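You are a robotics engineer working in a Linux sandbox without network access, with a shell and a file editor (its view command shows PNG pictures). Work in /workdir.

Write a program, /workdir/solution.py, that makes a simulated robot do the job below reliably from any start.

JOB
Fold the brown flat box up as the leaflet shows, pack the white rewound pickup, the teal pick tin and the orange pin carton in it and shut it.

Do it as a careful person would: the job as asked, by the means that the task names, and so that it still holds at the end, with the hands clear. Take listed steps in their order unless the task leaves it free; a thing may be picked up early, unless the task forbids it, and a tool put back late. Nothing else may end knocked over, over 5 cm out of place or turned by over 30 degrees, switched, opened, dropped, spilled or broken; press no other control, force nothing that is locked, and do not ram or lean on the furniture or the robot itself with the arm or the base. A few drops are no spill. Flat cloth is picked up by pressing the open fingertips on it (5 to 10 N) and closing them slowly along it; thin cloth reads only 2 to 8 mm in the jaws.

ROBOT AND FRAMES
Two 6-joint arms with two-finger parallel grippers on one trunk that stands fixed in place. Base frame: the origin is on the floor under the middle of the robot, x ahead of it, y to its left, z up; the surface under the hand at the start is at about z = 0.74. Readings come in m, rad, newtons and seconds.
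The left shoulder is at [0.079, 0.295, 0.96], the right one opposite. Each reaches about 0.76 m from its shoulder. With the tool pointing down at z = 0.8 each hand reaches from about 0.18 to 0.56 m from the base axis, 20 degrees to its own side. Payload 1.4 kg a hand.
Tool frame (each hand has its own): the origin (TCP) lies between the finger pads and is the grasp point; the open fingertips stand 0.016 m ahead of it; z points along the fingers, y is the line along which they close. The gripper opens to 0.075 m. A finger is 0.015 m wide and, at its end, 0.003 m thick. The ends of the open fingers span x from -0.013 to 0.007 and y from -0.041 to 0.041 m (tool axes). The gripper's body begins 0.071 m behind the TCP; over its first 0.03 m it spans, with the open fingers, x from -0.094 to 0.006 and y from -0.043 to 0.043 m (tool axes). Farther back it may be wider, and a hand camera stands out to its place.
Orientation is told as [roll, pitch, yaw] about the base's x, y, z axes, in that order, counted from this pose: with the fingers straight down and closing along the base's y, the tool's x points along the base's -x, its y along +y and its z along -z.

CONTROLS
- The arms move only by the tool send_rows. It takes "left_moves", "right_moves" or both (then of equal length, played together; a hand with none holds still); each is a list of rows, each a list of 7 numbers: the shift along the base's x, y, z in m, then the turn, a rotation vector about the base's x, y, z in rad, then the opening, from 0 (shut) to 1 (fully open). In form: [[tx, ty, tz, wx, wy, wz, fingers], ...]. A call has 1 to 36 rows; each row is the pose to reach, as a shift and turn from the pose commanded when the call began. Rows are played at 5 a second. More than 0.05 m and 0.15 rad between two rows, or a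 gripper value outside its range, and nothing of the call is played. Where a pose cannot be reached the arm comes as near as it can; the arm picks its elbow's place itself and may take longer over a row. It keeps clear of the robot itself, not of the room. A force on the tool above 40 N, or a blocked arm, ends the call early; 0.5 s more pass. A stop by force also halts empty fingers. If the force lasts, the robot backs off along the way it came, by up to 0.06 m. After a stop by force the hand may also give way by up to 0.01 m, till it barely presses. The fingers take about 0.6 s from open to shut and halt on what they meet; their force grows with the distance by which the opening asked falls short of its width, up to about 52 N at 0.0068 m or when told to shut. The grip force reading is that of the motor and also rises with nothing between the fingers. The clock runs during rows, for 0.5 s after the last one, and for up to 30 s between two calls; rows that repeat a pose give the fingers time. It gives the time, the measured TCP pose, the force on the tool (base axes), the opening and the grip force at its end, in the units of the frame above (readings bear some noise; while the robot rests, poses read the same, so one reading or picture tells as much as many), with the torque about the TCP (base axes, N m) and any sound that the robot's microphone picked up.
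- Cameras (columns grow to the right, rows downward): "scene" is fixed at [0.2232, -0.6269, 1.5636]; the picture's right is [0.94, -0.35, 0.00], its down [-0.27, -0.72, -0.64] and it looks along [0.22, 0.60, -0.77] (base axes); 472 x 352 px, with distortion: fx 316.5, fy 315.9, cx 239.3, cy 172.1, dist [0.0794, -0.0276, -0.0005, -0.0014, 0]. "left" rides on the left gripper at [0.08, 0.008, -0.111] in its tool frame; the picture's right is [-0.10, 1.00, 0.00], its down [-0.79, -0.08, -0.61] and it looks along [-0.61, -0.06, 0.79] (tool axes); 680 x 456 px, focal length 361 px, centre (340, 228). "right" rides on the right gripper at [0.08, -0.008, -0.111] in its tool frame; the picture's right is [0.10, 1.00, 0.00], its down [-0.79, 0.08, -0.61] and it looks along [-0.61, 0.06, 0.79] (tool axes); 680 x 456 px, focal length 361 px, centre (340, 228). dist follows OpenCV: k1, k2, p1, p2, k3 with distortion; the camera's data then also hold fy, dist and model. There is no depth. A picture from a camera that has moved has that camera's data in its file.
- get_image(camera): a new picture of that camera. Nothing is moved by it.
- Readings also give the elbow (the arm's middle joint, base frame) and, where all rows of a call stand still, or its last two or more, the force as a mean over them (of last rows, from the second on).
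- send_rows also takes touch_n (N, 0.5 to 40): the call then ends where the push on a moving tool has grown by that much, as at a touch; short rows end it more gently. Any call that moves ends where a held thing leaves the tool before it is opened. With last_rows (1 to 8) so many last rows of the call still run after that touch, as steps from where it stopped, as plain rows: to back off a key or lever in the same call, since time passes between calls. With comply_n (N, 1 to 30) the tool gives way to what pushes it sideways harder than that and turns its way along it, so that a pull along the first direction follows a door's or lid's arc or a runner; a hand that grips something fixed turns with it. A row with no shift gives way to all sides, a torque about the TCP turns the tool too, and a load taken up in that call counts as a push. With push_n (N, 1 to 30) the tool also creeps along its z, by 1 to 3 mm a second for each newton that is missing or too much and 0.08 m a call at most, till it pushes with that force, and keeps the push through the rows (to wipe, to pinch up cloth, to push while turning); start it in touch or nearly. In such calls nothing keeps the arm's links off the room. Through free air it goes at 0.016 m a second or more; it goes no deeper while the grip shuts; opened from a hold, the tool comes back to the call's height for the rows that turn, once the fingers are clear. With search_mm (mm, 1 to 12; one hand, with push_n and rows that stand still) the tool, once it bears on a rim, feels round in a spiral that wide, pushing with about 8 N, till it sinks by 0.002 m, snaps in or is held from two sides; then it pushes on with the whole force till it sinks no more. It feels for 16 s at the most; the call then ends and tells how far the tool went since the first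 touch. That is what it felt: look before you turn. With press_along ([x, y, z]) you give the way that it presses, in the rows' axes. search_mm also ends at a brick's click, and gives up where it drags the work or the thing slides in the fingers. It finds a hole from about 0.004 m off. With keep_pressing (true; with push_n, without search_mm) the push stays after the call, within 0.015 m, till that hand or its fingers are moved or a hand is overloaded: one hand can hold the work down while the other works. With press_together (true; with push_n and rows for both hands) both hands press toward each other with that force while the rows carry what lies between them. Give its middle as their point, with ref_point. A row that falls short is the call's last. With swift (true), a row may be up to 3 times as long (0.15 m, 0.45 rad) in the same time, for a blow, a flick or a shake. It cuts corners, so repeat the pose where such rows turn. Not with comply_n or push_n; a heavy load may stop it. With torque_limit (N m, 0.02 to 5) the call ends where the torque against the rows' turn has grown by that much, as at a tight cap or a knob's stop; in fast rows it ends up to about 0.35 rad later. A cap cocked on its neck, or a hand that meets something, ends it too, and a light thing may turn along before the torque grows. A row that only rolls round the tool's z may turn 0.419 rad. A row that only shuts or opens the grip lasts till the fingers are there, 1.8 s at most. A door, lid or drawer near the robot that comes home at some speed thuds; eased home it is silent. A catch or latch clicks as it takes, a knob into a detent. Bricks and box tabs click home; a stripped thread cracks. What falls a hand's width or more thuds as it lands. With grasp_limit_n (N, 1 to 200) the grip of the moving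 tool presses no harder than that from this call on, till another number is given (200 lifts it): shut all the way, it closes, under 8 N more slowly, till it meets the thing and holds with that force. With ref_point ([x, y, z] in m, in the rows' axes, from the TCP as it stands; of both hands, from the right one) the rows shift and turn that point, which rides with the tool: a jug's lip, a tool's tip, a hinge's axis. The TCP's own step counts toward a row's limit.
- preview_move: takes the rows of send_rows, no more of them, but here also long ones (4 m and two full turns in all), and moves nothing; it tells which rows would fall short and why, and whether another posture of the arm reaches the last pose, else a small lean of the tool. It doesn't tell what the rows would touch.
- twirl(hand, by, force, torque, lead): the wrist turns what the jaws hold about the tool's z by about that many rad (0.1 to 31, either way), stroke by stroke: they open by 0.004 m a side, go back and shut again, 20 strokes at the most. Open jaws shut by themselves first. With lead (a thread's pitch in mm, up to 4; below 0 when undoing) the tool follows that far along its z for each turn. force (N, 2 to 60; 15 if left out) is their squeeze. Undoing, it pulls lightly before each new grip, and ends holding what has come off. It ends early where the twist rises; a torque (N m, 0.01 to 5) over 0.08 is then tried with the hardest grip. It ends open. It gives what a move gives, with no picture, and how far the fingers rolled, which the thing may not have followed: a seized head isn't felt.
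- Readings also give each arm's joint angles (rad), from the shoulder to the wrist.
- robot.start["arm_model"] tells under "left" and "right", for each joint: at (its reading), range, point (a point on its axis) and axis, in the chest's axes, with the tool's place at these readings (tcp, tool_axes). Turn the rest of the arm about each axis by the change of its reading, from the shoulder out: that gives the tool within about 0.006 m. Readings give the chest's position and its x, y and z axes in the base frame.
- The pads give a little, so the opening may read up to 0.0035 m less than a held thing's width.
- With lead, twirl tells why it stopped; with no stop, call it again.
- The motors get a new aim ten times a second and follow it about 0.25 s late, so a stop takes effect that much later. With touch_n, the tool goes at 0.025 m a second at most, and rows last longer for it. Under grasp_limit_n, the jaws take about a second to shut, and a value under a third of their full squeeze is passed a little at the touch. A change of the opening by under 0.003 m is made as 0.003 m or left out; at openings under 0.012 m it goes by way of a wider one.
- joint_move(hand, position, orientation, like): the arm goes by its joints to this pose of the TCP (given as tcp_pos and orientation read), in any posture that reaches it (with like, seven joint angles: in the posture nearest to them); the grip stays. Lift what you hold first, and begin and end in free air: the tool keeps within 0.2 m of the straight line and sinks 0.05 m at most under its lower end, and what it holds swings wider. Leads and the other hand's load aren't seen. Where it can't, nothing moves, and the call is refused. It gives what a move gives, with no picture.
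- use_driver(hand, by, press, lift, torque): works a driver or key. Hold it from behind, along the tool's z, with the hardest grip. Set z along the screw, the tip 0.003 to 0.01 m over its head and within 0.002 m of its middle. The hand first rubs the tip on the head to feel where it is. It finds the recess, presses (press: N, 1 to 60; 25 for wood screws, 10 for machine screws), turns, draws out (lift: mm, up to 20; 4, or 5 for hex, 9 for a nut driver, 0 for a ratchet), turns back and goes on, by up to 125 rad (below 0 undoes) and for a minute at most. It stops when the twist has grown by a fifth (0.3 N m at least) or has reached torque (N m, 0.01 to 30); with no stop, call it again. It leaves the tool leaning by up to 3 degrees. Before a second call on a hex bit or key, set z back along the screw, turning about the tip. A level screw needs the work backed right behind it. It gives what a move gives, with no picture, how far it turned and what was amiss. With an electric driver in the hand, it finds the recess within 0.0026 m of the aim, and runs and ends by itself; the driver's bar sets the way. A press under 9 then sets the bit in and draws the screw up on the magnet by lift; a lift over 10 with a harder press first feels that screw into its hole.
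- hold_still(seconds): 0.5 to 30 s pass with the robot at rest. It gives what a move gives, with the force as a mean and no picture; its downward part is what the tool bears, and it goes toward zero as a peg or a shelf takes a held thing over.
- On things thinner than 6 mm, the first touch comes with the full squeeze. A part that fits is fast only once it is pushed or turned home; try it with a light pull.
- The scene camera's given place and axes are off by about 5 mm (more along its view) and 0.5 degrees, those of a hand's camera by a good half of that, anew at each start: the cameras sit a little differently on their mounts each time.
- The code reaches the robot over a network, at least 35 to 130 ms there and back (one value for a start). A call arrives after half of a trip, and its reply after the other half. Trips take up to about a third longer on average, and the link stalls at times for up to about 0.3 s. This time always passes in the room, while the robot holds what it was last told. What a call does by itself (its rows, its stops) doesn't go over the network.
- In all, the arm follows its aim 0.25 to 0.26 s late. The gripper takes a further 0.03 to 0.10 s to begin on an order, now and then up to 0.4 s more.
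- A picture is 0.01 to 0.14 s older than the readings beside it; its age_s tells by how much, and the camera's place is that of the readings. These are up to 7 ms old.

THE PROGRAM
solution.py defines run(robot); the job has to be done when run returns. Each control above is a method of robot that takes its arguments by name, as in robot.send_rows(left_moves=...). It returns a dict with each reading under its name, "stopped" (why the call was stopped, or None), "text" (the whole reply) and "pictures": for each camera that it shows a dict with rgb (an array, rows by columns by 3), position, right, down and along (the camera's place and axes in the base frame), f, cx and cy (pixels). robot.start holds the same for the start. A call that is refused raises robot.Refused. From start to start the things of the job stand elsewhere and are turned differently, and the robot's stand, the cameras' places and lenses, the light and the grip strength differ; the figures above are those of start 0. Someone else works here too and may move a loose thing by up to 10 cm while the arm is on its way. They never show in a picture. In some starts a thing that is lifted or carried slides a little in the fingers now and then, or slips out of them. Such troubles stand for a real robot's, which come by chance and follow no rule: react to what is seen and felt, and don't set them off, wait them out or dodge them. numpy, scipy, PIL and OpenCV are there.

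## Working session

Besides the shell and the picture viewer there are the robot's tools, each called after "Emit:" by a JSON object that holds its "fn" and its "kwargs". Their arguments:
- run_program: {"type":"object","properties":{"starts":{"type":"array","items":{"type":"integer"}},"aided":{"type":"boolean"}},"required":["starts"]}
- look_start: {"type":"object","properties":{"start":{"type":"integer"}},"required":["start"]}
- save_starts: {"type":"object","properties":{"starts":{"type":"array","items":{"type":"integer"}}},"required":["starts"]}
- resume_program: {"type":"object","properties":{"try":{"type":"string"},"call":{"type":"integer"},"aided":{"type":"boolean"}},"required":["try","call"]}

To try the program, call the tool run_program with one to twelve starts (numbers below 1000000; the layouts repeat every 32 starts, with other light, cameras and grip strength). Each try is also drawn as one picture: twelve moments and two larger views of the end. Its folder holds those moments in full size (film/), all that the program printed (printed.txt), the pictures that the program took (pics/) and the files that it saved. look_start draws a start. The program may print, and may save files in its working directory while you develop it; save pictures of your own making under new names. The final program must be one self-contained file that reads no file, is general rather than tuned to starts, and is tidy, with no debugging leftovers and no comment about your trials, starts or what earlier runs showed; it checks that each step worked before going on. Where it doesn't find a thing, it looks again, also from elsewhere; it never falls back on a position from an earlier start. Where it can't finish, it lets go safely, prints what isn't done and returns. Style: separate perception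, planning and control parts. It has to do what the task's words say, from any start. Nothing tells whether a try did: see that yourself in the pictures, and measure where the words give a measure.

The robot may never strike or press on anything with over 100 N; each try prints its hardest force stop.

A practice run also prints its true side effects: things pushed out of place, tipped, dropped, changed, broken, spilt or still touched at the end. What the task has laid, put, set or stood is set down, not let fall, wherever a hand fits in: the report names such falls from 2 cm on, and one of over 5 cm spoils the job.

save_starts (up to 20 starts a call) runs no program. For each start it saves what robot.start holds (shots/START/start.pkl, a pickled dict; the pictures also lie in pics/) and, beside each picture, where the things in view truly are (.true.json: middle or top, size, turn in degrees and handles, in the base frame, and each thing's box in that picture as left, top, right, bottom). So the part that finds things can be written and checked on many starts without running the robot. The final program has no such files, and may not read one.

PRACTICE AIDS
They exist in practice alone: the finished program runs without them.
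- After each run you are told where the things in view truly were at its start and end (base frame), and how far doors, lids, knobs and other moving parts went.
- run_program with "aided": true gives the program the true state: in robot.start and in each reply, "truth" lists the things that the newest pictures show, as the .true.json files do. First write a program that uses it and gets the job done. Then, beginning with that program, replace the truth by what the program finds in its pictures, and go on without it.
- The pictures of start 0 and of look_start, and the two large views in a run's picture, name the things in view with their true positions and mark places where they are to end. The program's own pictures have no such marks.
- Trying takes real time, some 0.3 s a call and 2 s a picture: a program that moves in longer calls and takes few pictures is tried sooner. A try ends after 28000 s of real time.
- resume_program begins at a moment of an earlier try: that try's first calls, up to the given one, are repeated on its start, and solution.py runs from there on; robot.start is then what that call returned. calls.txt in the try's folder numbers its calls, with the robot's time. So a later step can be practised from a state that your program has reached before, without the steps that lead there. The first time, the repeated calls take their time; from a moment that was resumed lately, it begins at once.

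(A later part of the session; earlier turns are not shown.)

```bash
cd /workdir; ls; wc -l dev/*.py
```

```text
dev
dev_bak1
dev_bak2
dev_bak3
dev_bak4
dev_bak5
dev_bak6
dev_bak7
dev_bak8
dev_bak9
pics
runs
shots
sol_v1_099.py
solution.py
start0
tmp
    29 dev/ba.py
    65 dev/base.py
    13 dev/build.py
    22 dev/cal1.py
    27 dev/clear.py
    14 dev/col.py
    57 dev/fake.py
    66 dev/flat.py
    17 dev/g1.py
    87 dev/h.py
    13 dev/k1.py
     6 dev/lg.py
    21 dev/m0.py
     9 dev/m1.py
    15 dev/m2.py
    11 dev/mont.py
   286 dev/p0_geo.py
   448 dev/p1_vis.py
   313 dev/p2_ctl.py
   726 dev/p3_job.py
   811 dev/p4_run.py
    16 dev/plot.py
    16 dev/r1.py
    16 dev/rd.py
    29 dev/stiff.py
    12 dev/synth.py
    12 dev/t_8.py
    15 dev/t_find.py
    36 dev/t_items.py
    18 dev/t_k.py
    34 dev/t_keys.py
    11 dev/t_near.py
     9 dev/t_read.py
    18 dev/t_survey.py
    12 dev/t_turn.py
    19 dev/top.py
     9 dev/trace.py
     8 dev/zoom.py
  3346 total
```

```bash
cd /workdir; cat dev/p3_job.py
```

```text
from p2_ctl import *  # DEV
# ============================================================================
# Planning: hand paths in the box's frame, in mm, degrees and newtons
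# ============================================================================

SIDE_OF = {"left": -1, "right": 1}
OTHER = {"left": "right", "right": "left"}
SHUT_FINGERS = finger_edges()
UPRIGHT = 91.0


def cos_sin(degrees):
    return np.cos(degrees * DEG), np.sin(degrees * DEG)


def parked(hand):
    side = SIDE_OF[hand]
    return Way(hand_pose((0.29, -side * 0.32, 0.94), side * 0.3), 0.0)


def within_reach(chain, view, resort):
    """The pose nearest to a view, on the way to a comfortable one, that the arm reaches."""
    poses = [blend(view, resort, share) for share in np.arange(0, 1.01, 0.05)]
    return poses[int(np.argmax(chain.slack(np.array(poses), OPENING) > 0.012))]


def survey_views(chain, hand, centre):
    """Views of the blank and of the table round it, in postures that differ in every joint."""
    out = -SIDE_OF[hand]
    x, y = np.clip(centre[0], 0.35, 0.47), centre[1]
    views = [hand_pose((x - 0.07, y + out * 0.03, 0.92)),
             hand_pose((x - 0.06, y + out * 0.03, 0.87), -out * 0.3, (-0.35, 0)),
             hand_pose((x - 0.04, y - out * 0.04, 0.87), out * 0.7, (0, out * 0.3)),
             hand_pose((x - 0.03, y + out * 0.10, 0.89), -out * 0.9, (0, out * 0.15)),
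             hand_pose((x + 0.03, y + out * 0.08, 0.89), -out * 1.5),
             hand_pose((x - 0.10, y + out * 0.19, 0.92), -out * 0.1, (0.3, 0))]
    return [Way(within_reach(chain, view, hand_pose((0.33, out * 0.2, 0.9))), OPENING) for view in views]


def box_view(chain, hand, box, spot, width=0.0):
    """A view across the box from the hand's own side, with the fingertips at a spot (mm)."""
    out = -SIDE_OF[hand]
    tip = apply(box, np.array(spot) * MM * (-out * np.sign(-box[1, 0]), 1, 1))
    view = hand_pose(tip, wrap(yaw_of(box) + np.pi / 2, np.pi) - out * np.pi / 2)
    return Way(within_reach(chain, view, hand_pose((0.34, out * 0.15, tip[2]), -out * 1.0)), width)


def search_points(last):
    """Where to look for an item, beginning round the place where it was last seen."""
    ring = last + np.array([(0, 0, 0), (-0.09, 0, 0), (0, 0.1, 0), (0, -0.1, 0)])
    grid = [np.array([x, y, TABLE_Z]) for x, y in product((0.25, 0.42), (-0.3, -0.12, 0.12, 0.3))]
    return [*ring, *sorted(grid, key=lambda point: np.linalg.norm(point - last))]


def table_view(chain, hand, point):
    """A view of the table round a point."""
    outward = unit((point - chain.points[0]) * (1, 1, 0))
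    view = hand_pose((*(point - 0.015 * outward)[:2], TABLE_Z + 0.18), np.arctan2(outward[1], outward[0]))
    resort = hand_pose((*(chain.points[0] + 0.33 * outward)[:2], TABLE_Z + 0.18), yaw_of(view) + np.pi, -0.2 * outward[:2])
    return Way(within_reach(chain, view, resort), OPENING)


class Site:
    """The box's place, with an extra lean of the hand and a shift toward the lid that ease the reach."""

    def __init__(self, box, ease=(0.0, 0.0, 0.0)):
        self.box, self.ease = box, np.array(ease, float)

    def way(self, tip, heading=0.0, lean=(0.0, 0.0), effort=(0.0, 0.0, 0.0), width=0.0, finger=0.0, tilt=0.0):
        """A waypoint for a fingertip. At heading 0 the fingers' slanted edges face the lid.

        After its lean, the hand's top is tilted toward the box's front.
        """
        tip = (tip + self.ease[2] * Y) * MM
        hand = about(tip, tilt * DEG * X) @ hand_pose(tip, (heading + 90) * DEG, (self.ease[:2] + lean) * DEG, finger * MM)
        return Way(self.box @ hand, width * MM, self.box[:3, :3] @ np.array(effort, float))

    def lifted(self, height):
        return Site(pose(height * MM * Z) @ self.box, self.ease)

    def tip_of(self, arm, finger=0.0):
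        return apply(inverse(self.box) @ arm.tool, TIP + finger * MM * Y) / MM

    def against(self, name, angles, spot, heading=0.0, lean=(0.0, 0.0), push=0.0, gap=0.0):
        """The shut fingers on a panel's outer face, with their tips over a spot of the flat blank."""
        frame = panel_frames({key: angle * DEG for key, angle in angles.items()})[name]
        tip, inward = apply(frame, np.array([*spot, 0.0]) * MM) / MM, frame[:3, 2]
        fingers = apply(self.way(tip, heading, lean).pose, SHUT_FINGERS)
        shift = min(outer_gap(name, self.box @ frame, fingers) / MM, 0.0) - gap
        return self.way(tip + shift * inward, heading, lean, push * inward)


def raised(way, height):
    return Way(pose(height * MM * Z) @ way.pose, way.width, way.effort)


def steps(first, last, size):
    return np.linspace(first, last, int(round(abs(last - first) / size)) + 1)


class Hold:
    """The other hand's shut fingers, which press the box on the mat and lean away from the working hand."""

    SPOTS = {  # step: spot, force, heading, lean outward and forward
        "side": ((50, 0, 2), 17, 0, (20, 0)),
        "front ear": ((55, 140, 2), 12, 0, (20, -10)),
        "back ear": ((55, -10, 2), 12, 0, (20, 0)),
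        "catch": ((30, 2, 2), 17, 30, (28, 0)),
        "roll": ((40, 16, 2), 16, 32, (25, 0)),
        "lip": ((50, 150, 2), 17, 0, (20, -22)),
        "corner": ((86, -49, 47), 14, -56, (37, -10)),
    }

    def __init__(self, site, hand, step):
        (x, y, self.level), self.force, heading, lean = self.SPOTS[step]
        side = SIDE_OF[hand]
        self.site, self.hand, self.spot = site, hand, np.array([side * x, y])
        self.heading, self.lean = side * heading, (side * lean[0], lean[1])

    def over(self, height, shift=(0.0, 0.0)):
        return self.site.way((*(self.spot + shift), height), self.heading, self.lean)

    def down(self, counter=(0.0, 0.0)):
        return self.site.way((*self.spot, self.level), self.heading, self.lean, (*counter, -self.force))

    def set_down(self):
        """They touch before they press, since the told pose of a pressing hand lies aside of its true one."""
        return [self.over(100), self.over(self.level + 10), self.over(self.level - 2), self.down()]

    def lift_off(self, *outward):
        side = SIDE_OF[self.hand]
        return [self.over(self.level)] + [self.over(self.level + 1.2 * shift, (side * shift, 0)) for shift in outward]

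    def bears(self, arm):
        return self.site.tip_of(arm)[2] > self.level - 14


class Flap:
    """A panel that lies flat, to be lifted by one hand's shut fingers.

    A side is folded up and over. A wing is only bent up to a lip, since the flat lid offers no other hold.
    """

    KINDS = {  # panel, hinge, depth, the crease's moment, the press on the edge, the peak angle, the usual lean
        "side": ("side", (96.5, 0), 43.4, 180, 15, 160, 0),
        "lip": ("wing", (92, 166), 35.5, 210, 17, 75, -22),
    }
    BESIDE, CATCH = 15.0, 38.0

    def __init__(self, site, hand, kind):
        self.name, hinge, self.depth, self.moment, self.press, self.peak, lean = self.KINDS[kind]
        self.site, self.lean = site, np.array([0, lean])
        self.hinge, self.inward = np.array([SIDE_OF[hand] * hinge[0], hinge[1], 1.5]), -SIDE_OF[hand] * X
        self.edge = 0.27 * self.press - self.depth  # Where the pressing fingertips read, since the arm gives unseen.

    def way(self, ahead, up, lean=0.0, effort=(0.0, 0.0)):
        return self.site.way(self.hinge + ahead * self.inward + up * Z, 0.0, self.lean - lean * self.inward[:2],
                             effort[0] * self.inward + effort[1] * Z)

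    def tip(self, arm):
        return self.site.tip_of(arm)

    def place_of(self, arm):
        offset = self.tip(arm) - self.hinge
        return offset @ self.inward, offset[2]

    def gap(self, arm):
        """How far the fingertips are short of where they would be if they pressed on the flat panel's edge."""
        return self.edge - self.place_of(arm)[0]

    def sliding(self, gap, up, press=0.0, down=0.0):
        """The upright fingers beside the flat panel's edge."""
        return self.way(self.edge - gap, up - 1.5, 0, (press, -down))

    def caught(self, start, angle):
        """The free edge sticks to the fingertips by friction and goes with them along its arc."""
        c, s = cos_sin(angle)
        lift, press = self.moment / self.depth * min(1.0, angle / 20), self.press - 1
        return self.way(start[0] + self.depth * (1 - c), start[1] + self.depth * s, 0,
                        (press * c + lift * s, lift * c - press * s))

    def turned(self, start, arm):
        """The angle by which the fingertips have gone round the hinge."""
        ahead, up = np.subtract(self.place_of(arm), start)
        return np.arctan2(up, self.depth - ahead) / DEG

    def on_edge(self, angle, share, lean=28.0):
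        """The free edge rests on the leaning fingers' face, pressed toward the hinge so that it doesn't slip."""
        (c, s), (lean_c, lean_s) = cos_sin(angle), cos_sin(lean)
        above_tip = np.interp(angle, [30, 60], [9, 15])
        half, lift = 2.5 + 0.16 * above_tip, share * self.moment / self.depth
        press = share * np.interp(angle, [20, 65], [6, 0])
        return self.way(-self.depth * c - 1.5 * s + above_tip * lean_s - half * lean_c,
                        self.depth * s - 1.5 * c - above_tip * lean_c - half * lean_s,
                        lean, (lift * s + press * c, lift * c - press * s))

    def on_face(self, angle, push=0.0):
        """The fingertips push on the outer face."""
        c, s = cos_sin(angle)
        lean, radius = np.interp(angle, [80, 110], [28, 10]), self.depth - np.interp(angle, [110, 150], [15, 10])
        stand_off = 1.5 + 2.5 * abs(cos_sin(angle + lean - 90)[0])
        return self.way(-radius * c - stand_off * s, radius * s - stand_off * c, lean, (push * s, push * c))

    def hook_and_turn(self, rest):
        """Gets under the edge of a panel that rests at an angle, and takes it to its peak.

        The crease resists fully only from about twice that angle on.
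        """
        def share(angle):
            return np.interp(angle, [35, 60], [0.85, 0.65]) * np.clip((angle - rest) / (0.9 * rest), 0, 1)

        push = self.moment / (self.depth - 8)
        ways = [self.sliding(self.BESIDE, 0.6 * self.depth), self.way(-self.depth - 10, 4, 28), self.on_edge(17, 0)]
        ways += [self.on_edge(angle, share(angle)) for angle in steps(21, 75, 6)]
        if self.peak > 130:
            ways += [self.on_face(angle, share(angle) * push) for angle in steps(80, 130, 12)]
            ways += [self.on_face(angle, np.interp(angle, [130, self.peak], [share(130) * push, 14]))
                     for angle in steps(135, self.peak, 6)]
        return ways

    def let_back(self):
        if self.peak > 130:
            return [self.on_face(angle) for angle in steps(self.peak - 10, 70, 20)] + [self.way(-25, 75, 20)]
        return [self.on_edge(55, 0), self.on_edge(35, 0), self.way(-self.depth - 10, 15, 28), self.way(-self.depth - 10, 75, 20)]


def ear_way(site, hand, end, angle, push=0.0):
    """The shut fingers low on a standing ear, leaning away from it so that they don't tilt the side."""
    side = SIDE_OF[hand]
    if end == "back":
        heading, lean = 0.0, (side * np.interp(angle, [60, 120], [24, -4]), 0.0)
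    else:
        c, s = cos_sin(np.clip(angle, 0, 50))
        heading, lean = -side * np.clip(angle, 0, 50), (side * 20 * c, -20 * s)
    return site.against(f"{hand} {end} ear", {f"{hand} side": 88, f"{hand} {end} ear": angle},
                        (side * 108, 91 if end == "back" else -92), heading, lean, push)


def ear_grip(site, hand, angle, width=0.0):
    """The jaws on a front ear's faces, which the wrist can follow from about half of its way on.

    The site's lean toward the lid becomes one along the ear. Near the slot in the floor, the side is
    tilted outward a little, which keeps the ear's end out of it.
    """
    side, (c, s), along = SIDE_OF[hand], cos_sin(angle), 2 * max(site.ease[1], 0)
    folds = {f"{hand} side": np.interp(angle, [78, 88, 110, 130], [89, 85, 85, 88]), f"{hand} front ear": angle}
    return Site(site.box).way(folded(f"{hand} front ear", (side * 118, -83, 1.5), **folds), side * (180 - angle),
                              (side * along * s, along * c), width=width)


class Front:
    """The front wall with its top and the inner wall, which are raised together and then rolled in."""

    HINGE, MOMENT, RADIUS, JAWS, BESIDE = -56.6, 330.0, 75.0, 72.0, 11.0
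    press = 7.0

    def __init__(self, site, hand):
        self.site, self.side = site, SIDE_OF[hand]
        self.inward = -self.side * X

    def by_edge(self, angle, gap, up, effort):
        """The pad of the outer finger faces the inner wall's side edge, so much above it.

        The hand is nearly upright for the first bite; after that it is canted so that the other finger stays off the card.
        """
        (c, s), cant = cos_sin(angle), np.interp(angle, [2, 12], [6, 17]) - min(up, 0)
        tip = (self.side * (91.7 + gap - 0.33 * effort[0]), self.HINGE - 6 - self.RADIUS * c + up * s, self.RADIUS * s + up * c)
        return self.site.way(tip, -self.side * (3 + cant * s), (self.side * cant * c, 0),
                             np.array(effort) * (-self.side, 1, 1), self.JAWS, -self.side * self.JAWS / 2)

    def tip(self, arm):
        return self.site.tip_of(arm, -self.side * self.JAWS / 2)

    def gap(self, arm):
        """How far that pad is short of where it would be if it pressed on the edge."""
        return self.side * self.tip(arm)[0] - 87.0

    def sliding(self, gap, up, press=0.0, down=0.0):
        return raised(self.by_edge(0, gap, 0, (press, 0, -down)), up)

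    def caught(self, angle, up, press=press, away=0.0):
        """The edge sticks to the pad and goes with it along its arc."""
        c, s = cos_sin(angle)
        lift = 0.8 * self.MOMENT / self.RADIUS * min(1.0, angle / 14) * (press > 0)
        return self.by_edge(angle, away, up, (press, lift * s, lift * c))

    def behind(self, y, z, effort=(0.0, 0.0), width=0.0):
        """The jaws across the wall, with the tip of the finger that is nearer to the lid at a point."""
        return self.site.way((self.side * 36, y, z), self.side * 90, (self.side * 20, 0), (0, *effort), width,
                             -self.side * width / 2)

    def pushed_up(self, angle, push=0.0):
        c, s = cos_sin(angle)
        return self.behind(self.HINGE - 91 * c - 1.5 * s - 4.7, 91 * s - 1.5 * c - 12, (push * s, push * c))

    def rolled(self, roll, push, slack=None):
        """A fingertip on the inner wall's face. With slack, the other finger is that far from the front wall."""
        top = min(max(roll / 2, roll - 12), 90)
        frame = panel_frames({"front": 91 * DEG, "top": top * DEG, "inner": (roll - top) * DEG})["inner"]
        _, y, z = apply(frame, np.array([0, -139.5, 0]) * MM) / MM
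        y -= 2.5 * np.clip((100 - roll) / 20, 0, 1)
        effort = push * frame[1:3, 2] * (np.clip((90 - roll) / 30, 0, 1), 1)
        return self.behind(y, z, effort, 0.0 if slack is None else max(0.0, y + 58.1 + slack))
< truncated lines 304-479 >
...-32)], 0.4),
        "lip": ([(0, lean) for lean in (0, -7, 8, -13, 16)], 0.5),
        "lip edge": ([(0, lean) for lean in (0, -7, 8, -13, 16)], 0.5),
        "front ear": ([(0, 0), (0, -7), (0, 7), (7, 0), (0, -13), (7, -7), (0, 12), (0, 17)], 1.0),
        "back ear": ([(0, 0), (0, -7), (7, 0), (0, -13), (7, -7), (7, -14)], 2.0),
        "catch": ([(0, lean) for lean in (0, 7, -8, -15)], 1.5),
        "roll": ([(0, 0), (7, 0), (-7, 0)], 1.5),
        "carry": ([(0, lean) for lean in (0, -8, 8, -16, 16, -24, 24, -32)], 0.15),
        "hold": (HOLDING, 0.25),
        "side hold": (HOLDING + [(-10, lean, shift) for lean in (0, 14, 22) for shift in (25, 45)], 0.25),
    }

    def __init__(self, step, hand, holding=False):
        kind = step if not holding or step in ("back", "wing", "flap", "shut") else "side hold" if step == "side" else "hold"
        eases, bother = self.EASES.get(kind, ([(0, 0)], 0))
        self.hand, self.eases = hand, np.array([(*ease, 0)[:3] for ease in eases]) * (SIDE_OF[hand], 1, 1)
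        self.bother = bother * dot(self.eases, self.eases) / 100
        ways = [(holding_ways if holding else key_ways)(step, Site(np.eye(4), ease), hand) for ease in self.eases]
        self.poses = np.array([[way.pose for way in some] + [way.strained() for way in some if way.effort.any()]
                               for some in ways])
        self.widths = np.array([way.width for way in ways[0]] + [way.width for way in ways[0] if way.effort.any()])
        points = np.concatenate([apply(way.pose, hand_points(way.width)) for way in ways[0]])
        outside = (np.abs(points[:, 0]) > 0.09) | (np.abs(points[:, 1] - 0.04) > 0.14)
        self.points = np.r_[[[0, 0, 0.1]], lowest_of(points[outside & (points[:, 2] < 0.13)], 12 * MM)]

    def costs(self, chains, boxes):
        """For each pose of the box and each lean, how awkward the role is."""
        slack = chains[self.hand].slack(boxes[:, None, None] @ self.poses, self.widths).min(-1)
        return self.bother + shortfall(slack, 12 * MM)

    def site(self, chains, *boxes):
        return Site(boxes[0], self.eases[self.costs(chains, np.array(boxes)).max(0).argmin()])


def shortfall(margin, wanted):
    return (np.maximum(wanted - margin, 0) / (4 * MM)) ** 2


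def lowest_of(points, cell):
    points = points[points[:, 2].argsort()]
    return points[np.unique(np.round(points[:, :2] / cell), axis=0, return_index=True)[1]]


@lru_cache(None)
def roles_of(step, hand):
    """The working hand's role in a step and the other hand's; for a flat panel also that of catching its edge."""
    roles = [Role(step, hand)] + ([] if step == "carry" else [Role(step, OTHER[hand], True)])
    return roles + ([Role(step + " edge", hand)] if step in Flap.KINDS else [])


def box_points(angles, spacing):
    """Points all over the box's panels, in its frame."""
    frames, points = panel_frames({name: angle * DEG for name, angle in angles.items()}), []
    for name, panel in PANELS.items():
        low, high = panel.outline.min(0) / MM, panel.outline.max(0) / MM
        grid = block((*low, 1.5), (*high, 1.5), spacing)
        middle = panel.outline.mean(0)
        points.append(apply(frames[name], grid[within(middle + 1.001 * (panel.outline - middle), grid)]))
    return np.concatenate(points)


class Layout:
    """What lies round the box, and where the box should lie so that the arms can do the steps to come."""

    ITEM_HEIGHT = 18 * MM
    CARRY_COST = 6.0
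    BEAM = 0.17
    LIFT, CANT = 34.0, 10.0

    def __init__(self, chains, table, items, berth=0.0):
        self.chains, self.table = chains, table
        self.to_fixed = (distance_transform_edt(~table.taken) - distance_transform_edt(table.taken)) * table.CELL
        self.to_items = np.min([np.ones(table.taken.shape)] + [ITEMS[name].distance(apply(inverse(place), table.ground)) - berth
                                                              for name, place in items.items()], 0)

    def room(self, frames, points):
        """For each frame, how far its points stay from the items and from all else, which slopes up from its foot."""
        placed = frames[:, :3, :3] @ points.T + frames[:, :3, 3:]
        cells = tuple(np.moveaxis(self.table.cells(placed.swapaxes(1, 2)), -1, 0))
        over = placed[:, 2] - TABLE_Z - self.ITEM_HEIGHT
        return np.minimum(self.to_fixed[cells] + np.maximum(over, 0) / 2, np.maximum(self.to_items[cells], over)).min(1)

    def step_costs(self, boxes, steps, hand):
        return sum(role.costs(self.chains, boxes).min(1) + shortfall(self.room(boxes, role.points), 8 * MM)
                   for step in steps for role in roles_of(step, hand))

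    def first_hand(self, box):
        """The hand that can best fold a side where the blank lies, and then move the blank by it."""
        if box[0, 1] > 0:
            return min(HANDS, key=lambda hand: self.step_costs(box[None], ("side", "carry"), hand)[0])
        return min(HANDS, key=lambda hand: self.step_costs(facing(box)[None], ("side",), hand)[0] + self.best_turn(box, hand)[0])

    def lying_costs(self, boxes, outline):
        """The box has to lie clear of other things, with its whole floor on the table."""
        corners = boxes[:, 0] @ np.array([(96.5, -56.6, 0, 1000), (-96.5, -56.6, 0, 1000)]).T * MM
        return shortfall(corners.min(1) - self.table.edge, 2 * MM) + shortfall(self.room(boxes, outline), 13 * MM)

    def stage_costs(self, boxes, stages):
        """Each stage is some steps and the hands of which one is to do them. Later ones count less."""
        costs = [np.min([self.step_costs(boxes, steps, hand) for hand in hands], 0) for steps, hands in stages]
        return costs[0] + 0.5 * sum(np.minimum(cost, 2 * self.CARRY_COST) for cost in costs[1:])

    def carry_costs(self, box, boxes, hand):
        grip = roles_of("carry", hand)[0]
        way = np.linalg.norm(boxes[:, :2, 3] - box[:2, 3], axis=1) + 0.15 * np.linalg.norm(boxes[:, 0, :2] - box[0, :2], axis=1)
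        return np.maximum(grip.costs(self.chains, boxes), grip.costs(self.chains, box[None])).min(1) + way / 0.04

    def best_place(self, box, angles, stages, carriers):
        """The pose to take the box to and the hand that does it, or None if it lies well enough."""
        outline = lowest_of(box_points(angles, 10), 16 * MM)
        staying = (self.lying_costs(box[None], outline) + self.stage_costs(box[None], stages))[0]
        if staying < self.CARRY_COST:
            return None
        best = np.array([0.38, box[1, 3], -90 * DEG])
        for spacing, counts in (((0.02, 0.02, 10 * DEG), (6, 7, 5)), ((0.007, 0.007, 3 * DEG), (2, 2, 2))):
            grid = np.meshgrid(*[np.arange(-count, count + 1) for count in counts])
            places = best + np.stack(grid, -1).reshape(-1, 3) * spacing
            boxes = np.array([on_table(*place) for place in places])
            costs = self.lying_costs(boxes, outline)
            chosen = costs < max(25, np.sort(costs)[20])
            places, boxes = places[chosen], boxes[chosen]
            carrying = np.array([self.carry_costs(box, boxes, hand) for hand in carriers])
            costs = costs[chosen] + self.stage_costs(boxes, stages) + carrying.min(0) + self.CARRY_COST
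            best = places[costs.argmin()]
        return (on_table(*best), carriers[carrying[:, costs.argmin()].argmin()]) if costs.min() < staying else None

    def best_turn(self, box, hand):
        """How a hand swings a blank that lies the wrong way round over the items, ten degrees at a time.

        Gives how awkward that is, and the sites on the way.
        """
        outline = lowest_of(box_points({OTHER[hand] + " side": 90}, 10), 16 * MM)
        middle, lift = np.array([0, 45 * MM, 0]), pose(self.LIFT * MM * Z)
        start = apply(box, middle)[:2]
        spots = start + np.array(list(product(np.arange(-0.14, 0.17, 0.014), np.arange(-0.14, 0.15, 0.02))))
        strides = (np.linalg.norm(spots[:, None] - spots, axis=-1) / 0.035) ** 2
        eases = np.array(list(product([0], range(-24, 25, 8), (-25, 0, 25))))
        grips = np.array([lifting_way(Site(np.eye(4), ease), hand, 22, 0, self.CANT).pose for ease in eases])
        totals = (shortfall(self.chains[hand].slack(box @ grips, 40 * MM), 12 * MM) + 0.002 * eases[:, 1] ** 2
                  + (np.linalg.norm(spots - start, axis=1)[:, None] / 0.02) ** 2)
        trail, ends = [], []
        for turned in range(0, 200, 10):
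            boxes = np.array([on_table(*spot, yaw_of(box) + SIDE_OF[hand] * turned * DEG) for spot in spots]) @ pose(-middle)
            to_robot = (boxes[:, 0, :3] @ outline.T).min(1) + boxes[:, 0, 3] - self.BEAM
            coming = totals[None] + strides[..., None]
            trail.append((boxes, coming.argmin(1)))
            totals = (coming.min(1) + 0.4 * shortfall(self.chains[hand].slack(lift @ boxes[:, None] @ grips), 10 * MM)
                      + shortfall(np.minimum(self.room(lift @ boxes, outline), to_robot), 12 * MM)[:, None])
            if boxes[0, 0, 1] > 0.5:
                lying = self.lying_costs(boxes, outline) + roles_of("carry", OTHER[hand])[0].costs(self.chains, boxes).min(1)
                costs = totals + 2 * lying[:, None] - 4 * boxes[0, 0, 1]
                ends.append((costs.min(), len(trail), *np.unravel_index(costs.argmin(), costs.shape)))
        cost, count, spot, ease = min(ends)
        sites = []
        for boxes, came_from in trail[count - 1::-1]:
            sites.insert(0, Site(boxes[spot], eases[ease]))
            spot = came_from[spot, ease]
        return cost, [Site(box, eases[ease])] + sites


def out_of_the_way(name, place):
    """Whether an item, at a place in the box's frame, leaves room for the lid's wings and flap."""
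    x, y, _ = apply(place, ITEMS[name].coloured).T / MM
    return np.abs(x).max() < 84 and -38 < y.min() and y.max() < 54


class Packing:
    """How a hand takes an item from where it lies to a place in the box."""

    PLACES = {"pickup": (-59, 6), "tin": (47, 4), "carton": (-13, 5)}
    TIP_HEIGHT = 4 * MM
    PUT_PLAY = 8 * MM

    def __init__(self, layout, box, angles, name, place, packed):
        self.layout, self.box, self.name, self.item, self.place = layout, box, name, ITEMS[name], place
        walls = box_points(angles, 3)
        others = [apply(box @ place, ITEMS[other].surface()) for other, place in packed.items()]
        self.obstacles = cKDTree(np.concatenate([apply(box, walls[walls[:, 2] > 2 * CARD])] + others))
        self.inside = over_floor(box, place[:3, 3])
        self.pick_play = 14 * MM if self.inside else 26 * MM
        self.slot = self.free_slot()

    def free_slot(self):
        """The item's own place, or as near to it as the other items allow."""
        x, y = self.PLACES[self.name]
        shifts = np.arange(-120, 121, 4)
        slots = np.array([pose(np.array([x + shift, y, 3]) * MM, turn(90 * DEG * Z)) for shift in shifts])
        gaps = self.obstacles.query([apply(self.box @ slot, self.item.surface()) for slot in slots])[0].min(1)
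        fits = [out_of_the_way(self.name, slot) for slot in slots]
        return self.box @ slots[np.where(fits, shortfall(gaps, 14 * MM) + np.abs(shifts) / 20, np.inf).argmin()]

    def grasps(self):
        """The ways to hold the item: how awkward each is, the opening, and the tool's poses that are alike."""
        round_item = self.item.length == self.item.width
        for across, width in [(0, self.item.width)] + [(90, self.item.length)] * (self.name == "carton"):
            for lean, cant in product((0, 10, 18, 26, 35, -10), (0, -7, 7)):
                tool = hand_pose(self.TIP_HEIGHT * Z, 0.0, (-lean * DEG, cant * DEG))
                turns = np.arange(across, 360, 20 if round_item else 180) * DEG
                yield ((lean / 20) ** 2 + (cant / 4) ** 2 + across / 90, width * MM,
                       np.array([pose(rotation=turn(angle * Z)) @ tool for angle in turns]))

    def clearance(self, tools, points):
        placed = (tools[:, :3, :3] @ points.T + tools[:, :3, 3:]).swapaxes(1, 2)
        gaps = self.obstacles.query(placed, distance_upper_bound=20 * MM)[0].min(1) - CARD / 2
        return np.minimum(gaps, self.layout.room(tools, points))

    def pose_costs(self, hand, tools, width, wanted):
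        chain = self.layout.chains[hand]
        costs = shortfall(np.minimum(chain.slack(tools, width), chain.slack(pose(60 * MM * Z) @ tools, width)), 12 * MM)
        reached = costs < 10
        points = hand_points(width)
        costs[reached] += 3 * shortfall(np.minimum(*(self.clearance(pose(height * MM * Z) @ tools[reached], points)
                                                     for height in (0, 45))), wanted)
        rest = ready_way(self.box, hand).pose[:3, 0]
        return np.where(reached, costs + 0.5 * (1 - tools[:, :3, 0] @ rest), np.inf)

    def routes(self, hand, pick, put):
        """Ways from pick to put, the lowest first."""
        if self.inside:
            yield from ([pose(height * MM * Z) @ tool for tool in (pick, put)] for height in (12, 28))
            return
        beside = apply(self.box, np.array([SIDE_OF[hand] * 175, -10, 0]) * MM)
        for (low, high), turned in product(((28, 58), (60, 60), (125, 125)), (0.5, 0.0, 1.0)):
            via = blend(pick, put, turned)
            via[:3, 3] += beside + (self.TIP_HEIGHT + high * MM) * Z - apply(via, TIP)
            yield [pose(low * MM * Z) @ pick, via, pose((high * MM - CARD) * Z) @ put]

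    def is_clear(self, hand, route, put, width):
        points = np.r_[hand_points(width), apply(inverse(put) @ self.slot, self.item.surface())]
        tools = np.array([blend(a, b, share) for a, b in zip(route, route[1:]) for share in np.linspace(0, 1, 10)])
        return self.layout.chains[hand].slack(tools, width).min() > 0 and self.clearance(tools, points).min() > 6 * MM

    def plan(self):
        """The hand, the item's width in it, the tool's poses at both ends and the route between them; or None."""
        options = []
        for hand, (bother, width, tools) in product(HANDS, self.grasps()):
            picks, puts = self.place @ tools, self.slot @ tools
            pick_costs = self.pose_costs(hand, picks, min(width + self.pick_play, OPENING), 8 * MM)
            if np.isfinite(pick_costs).any():
                put_costs = self.pose_costs(hand, puts, width + self.PUT_PLAY, 7 * MM)
                options += [(bother + pick_costs[i] + put_costs[k], hand, width, picks[i], puts[k])
                            for i in pick_costs.argsort()[:2] for k in put_costs.argsort()[:2]]
        for cost, hand, width, pick, put in sorted(options, key=lambda option: option[0])[:25]:
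            for route in self.routes(hand, pick, put) if cost < 40 else ():
                if self.is_clear(hand, route, put, width):
                    self.cost = cost  # DEV
                    return hand, width, pick, put, route
        return None
```

```bash
cd /workdir; sed -n 300,485p dev/p3_job.py
```

```text
        _, y, z = apply(frame, np.array([0, -139.5, 0]) * MM) / MM
        y -= 2.5 * np.clip((100 - roll) / 20, 0, 1)
        effort = push * frame[1:3, 2] * (np.clip((90 - roll) / 30, 0, 1), 1)
        return self.behind(y, z, effort, 0.0 if slack is None else max(0.0, y + 58.1 + slack))

    def astride(self, z, width, down_force=0.0):
        return self.behind(-53.2 + width / 2, z, (0, -down_force), width)

    def on_top(self, z, down_force=0.0):
        """The shut fingertips aslant across the finished wall's top."""
        return self.site.way((self.side * 30, -52, z), self.side * 50, (self.side * 8, 0), (0, 0, -down_force))


def clamp_way(site, hand, height, width, down_force=0.0):
    """The jaws across the finished front wall, near the hand's own end of it."""
    side = SIDE_OF[hand]
    return site.way((side * 62, -53.2, height), side * 90, (side * 28, 0), (0, 0, -down_force), width)


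def carrying_way(site, hand, height, width):
    """The jaws across the standing side that is at the hand's own end of the box."""
    return site.way((SIDE_OF[hand] * 96.5, 8, height), width=width)


def lifting_way(site, hand, height, width=0.0, cant=0.0):
    """The same for a box that lies the wrong way round, canted by as much as the crease gives under its weight."""
    return site.way((-SIDE_OF[hand] * 96.5, 8, height), 180, (-SIDE_OF[hand] * cant, 0), width=width)


def facing(box):
    """The box's pose, turned half round if its lid points toward the robot. Floor and sides are alike in both."""
    return box if box[0, 1] > 0 else box @ pose(rotation=turn(np.pi * Z))


def ready_way(box, hand):
    """Beside the box and well above it, from where the hand can go to any step."""
    return Site(facing(box)).way((SIDE_OF[hand] * 190, -20, 125), 0, (SIDE_OF[hand] * 15, -8))


def folded(name, point, **angles):
    """Where a point of the flat blank goes when the given folds are made."""
    return apply(panel_frames({key: angle * DEG for key, angle in angles.items()})[name], np.array(point) * MM) / MM


def backed_off(way, distance):
    return Way(way.pose @ pose(-distance * MM * Z), way.width, way.effort)


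class Lid:
    """The back wall with the lid and its flap."""

    FLAP_PEAK, WING_PEAK, LIP_HOLD = 126.0, 163.0, 58.0

    def __init__(self, site, hand):
        self.site, self.side, self.wing = site, SIDE_OF[hand], hand + " wing"

    def on_wing(self, back, wing, spot=(29, 173)):
        """Where a spot of the wing is, given by its distance from the crease and its place along it."""
        return folded(self.wing, (self.side * (92 + spot[0]), spot[1], 1.5), back=back, **{self.wing: wing})

    def across_wing(self, tip, back, wing, aslant, width, effort, outer=False):
        """The jaws across a wing. At aslant 0 the fingers point down along its crease, at 90 toward it."""
        c, s = cos_sin(wing)
        return self.site.way(tip, self.side * (90 - wing), (self.side * aslant * c, -aslant * s), effort, width,
                             -self.side * width / 2 * outer, back - 90)

    def by_lip(self, back, wing, width, lift=0.0, out=0.0):
        """The jaws on a wing that stands off the lid. It pivots in them while it is carried round the back wall's foot."""
        c, s = cos_sin(back)
        return backed_off(self.across_wing(self.on_wing(back, wing, (19, 165)), back, max(wing, self.LIP_HOLD),
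                                           110 - 0.6 * back, width, (0, -lift * s, lift * c)), out)

    def behind_wing(self, back, width, push=0.0, gap=0.0):
        """The outer finger behind a flat wing in the air, with the hand held as for the upright lid."""
        tip = self.on_wing(back, 0) + (1.5 + gap + 12 * cos_sin(back)[0]) * Y
        return self.across_wing(tip, 90, 0, 37, width, (0, -push, 0), outer=True)

    def twisting(self, back, wing, width=0.0, out=0.0):
        """The jaws on the wing's faces, near its free edge, so that a finger still fits between it and the lid."""
        share = np.clip((back - 60) / 30, 0, 1)
        return backed_off(self.across_wing(self.on_wing(back, wing), back, wing, 37 + 0.25 * (90 - back), width,
                                           (0, -2.5 * share, -3 * share)), out)

    def by_flap(self, back, lid, flap, width, out=0.0):
        """The jaws on the flap's faces, coming in aslant from the hand's side."""
        tip = folded("flap", (self.side * 42, 211, 1.5), back=back, lid=lid, flap=flap)
        return backed_off(self.site.way(tip, self.side * 90, (self.side * 40, 0), width=width,
                                        tilt=back + lid + flap - 90), out)

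    def rear_finger(self, tip, tilt, width, effort=(0.0, 0.0, 0.0)):
        return self.site.way((self.side * 12, *tip[1:]), self.side * 90, (self.side * 22, 0), effort, width,
                             -self.side * width / 2, tilt)

    def pushed_over(self, back, lid, flap, push=0.0, gap=0.0):
        """The rear finger behind the lid, with the flap between the open jaws."""
        slope = back + lid
        tilt = np.interp(slope, [45, 80, 115, 148], [22, 10, 10, -8])
        ridge, end = (folded(name, (0, y, 0), back=back, lid=lid, flap=flap) for name, y in (("lid", 202.6), ("flap", 238.2)))
        behind = np.array([0, *cos_sin(tilt)])
        tip = ridge - np.interp(slope, [100, 145], [16, 42]) * np.array([0, *cos_sin(max(slope, 90 + tilt))])
        tip += (max((end - tip) @ behind, 0.0) + gap) * behind
        c, s = cos_sin(slope)
        bite = np.interp(slope, [50, 80], [2.0, 0.0]) * (gap == 0)
        return self.rear_finger(tip, tilt, 75, np.array([0, -push * s, push * c]) - bite * behind)

    def pushed_back(self, back, lid, flap, push=0.0, gap=0.0):
        """The shut fingers in front of the lid: on the flap's end while that overhangs, then at its foot."""
        foot, end = (folded(name, (0, y, 3), back=back, lid=lid, flap=flap) for name, y in (("lid", 190), ("flap", 238.2)))
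        ahead, (c, s) = -np.array([0, *cos_sin(18)]), cos_sin(back + lid)
        _, y, z = foot + (max((end - foot) @ ahead, 0.0) + gap) * ahead
        return self.site.way((self.side * 30, y, z), self.side * 90, (self.side * 22, 0), (0, push * s, -push * c), tilt=32)

    def touched(self, arm):
        """The lid's angle and the spot on it, judged by the rear fingertip that rests there."""
        _, y, z = self.site.tip_of(arm, -self.side * arm.width / MM / 2) - folded("lid", (0, 99.8, 1.5), back=UPRIGHT)
        radius = np.hypot(y, z)
        return np.arctan2(z, y) / DEG + 1.5 / radius / DEG - UPRIGHT, 99.8 + radius

    def pressed(self, spot, lid, tilt, width, effort=(0.0, 0.0)):
        """The rear fingertip on a spot of the lid."""
        return self.rear_finger(folded("lid", (0, spot, 0), back=UPRIGHT, lid=lid), tilt, width, (0, *effort))

    def tucking(self, spot, lid, flap, inward, lever=28.0):
        """The rear fingertip holds the lid down while the front one pushes the flap in, so far from its crease."""
        _, behind, above = (folded("flap", (0, 202.6 + lever, 0), back=UPRIGHT, lid=lid, flap=flap)
                            - folded("lid", (0, spot, 0), back=UPRIGHT, lid=lid))
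        return self.pressed(spot, lid, -np.arctan2(above, -behind) / DEG, min(np.hypot(behind, above), OPENING / MM),
                            (inward, -1.5))

    def lag(self, arm):
        """The way from the fingertips to their aim."""
        return (apply(arm.aim, TIP) - apply(arm.tool, TIP)) @ self.site.box[:3, :3] / MM


def key_ways(step, site, hand):
    """The waypoints that bound what the working hand does in a step."""
    if step.endswith(" edge"):
        flap = Flap(site, hand, step.split()[0])
        return [flap.sliding(flap.BESIDE, -2, 0, 9), flap.sliding(0, 0, flap.press, 9), flap.caught((flap.edge, -1.5), 45)]
    if step in Flap.KINDS:
        flap = Flap(site, hand, step)
        return [flap.sliding(flap.BESIDE, 25), flap.way(-flap.depth - 10, 4, 28), flap.on_face(130), flap.on_face(flap.peak, 14)]
    if step == "front ear":
        return ([ear_way(site, hand, "front", angle) for angle in (-54, -20, 20, 72)] + [ear_grip(site, hand, 50, 68)]
                + [ear_grip(Site(site.box), hand, angle, 14) for angle in (78, 150)])
    if step == "back ear":
        return [ear_way(site, hand, "back", angle) for angle in (-50, 0, 60, 100, 143)]
    front, lid = Front(site, hand), Lid(site, hand)
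    if step == "catch":
        return [front.sliding(front.BESIDE, -2, 0, 9), front.sliding(front.BESIDE, 60), front.sliding(0, 0, front.press, 3),
                front.caught(14, 0), front.caught(45, 0), front.caught(86, 0)]
    if step == "roll":
        return [front.pushed_up(33), front.pushed_up(60), front.rolled(50, 0), front.astride(20, 0, 20),
                front.on_top(46, 22)]
    if step == "back":
        return [lid.by_lip(0, 42, 32), lid.by_lip(50, 58, 0), lid.by_lip(102, 58, 0)]
    if step == "wing":
        return [backed_off(lid.behind_wing(46, 60, gap=14), out) for out in (0, 50)] + [
            lid.twisting(back, wing) for back, wing in ((46, 50), (90, 0), (90, 80), (90, Lid.WING_PEAK), (62, 100))]
    if step == "flap":
        return [lid.by_flap(44, 0, 66, 72, 70), lid.by_flap(44, 0, 46, 72), lid.by_flap(34, 0, Lid.FLAP_PEAK, 0)]
    if step == "shut":
        return [lid.pushed_over(41, 0, 68, gap=14), lid.pushed_over(90, 12, 68), lid.pushed_over(90, 56, 68),
                lid.tucking(162, 56, 118, 0, 34), lid.tucking(162, 76, 118, 0), lid.pressed(165, 90, -7, 62)]
    return [carrying_way(site, hand, 22, 40)]


def holding_ways(step, site, hand):
    if step in ("back", "flap"):
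        return [clamp_way(site, hand, 16, 30)]
    return [Hold(site, hand, "corner" if step in ("wing", "shut") else step).down()]


class Role:
    """What one hand has to reach in a step, and the extra leans with which the step still works."""

    HOLDING = [(out, lean) for out in (0, 5) for lean in (0, -8, 8, -16, 14, -24)]
    EASES = {  # step: leans outward and toward the lid, perhaps with a shift, and how much they bother
        "side": ([(0, lean) for lean in (0, -8, 8, -16, 16, -24, 24, -32)], 0.5),
        "side edge": ([(0, lean) for lean in (0, -8, -16, -24, -32)], 0.4),
        "lip": ([(0, lean) for lean in (0, -7, 8, -13, 16)], 0.5),
        "lip edge": ([(0, lean) for lean in (0, -7, 8, -13, 16)], 0.5),
        "front ear": ([(0, 0), (0, -7), (0, 7), (7, 0), (0, -13), (7, -7), (0, 12), (0, 17)], 1.0),
        "back ear": ([(0, 0), (0, -7), (7, 0), (0, -13), (7, -7), (7, -14)], 2.0),
        "catch": ([(0, lean) for lean in (0, 7, -8, -15)], 1.5),
        "roll": ([(0, 0), (7, 0), (-7, 0)], 1.5),
```

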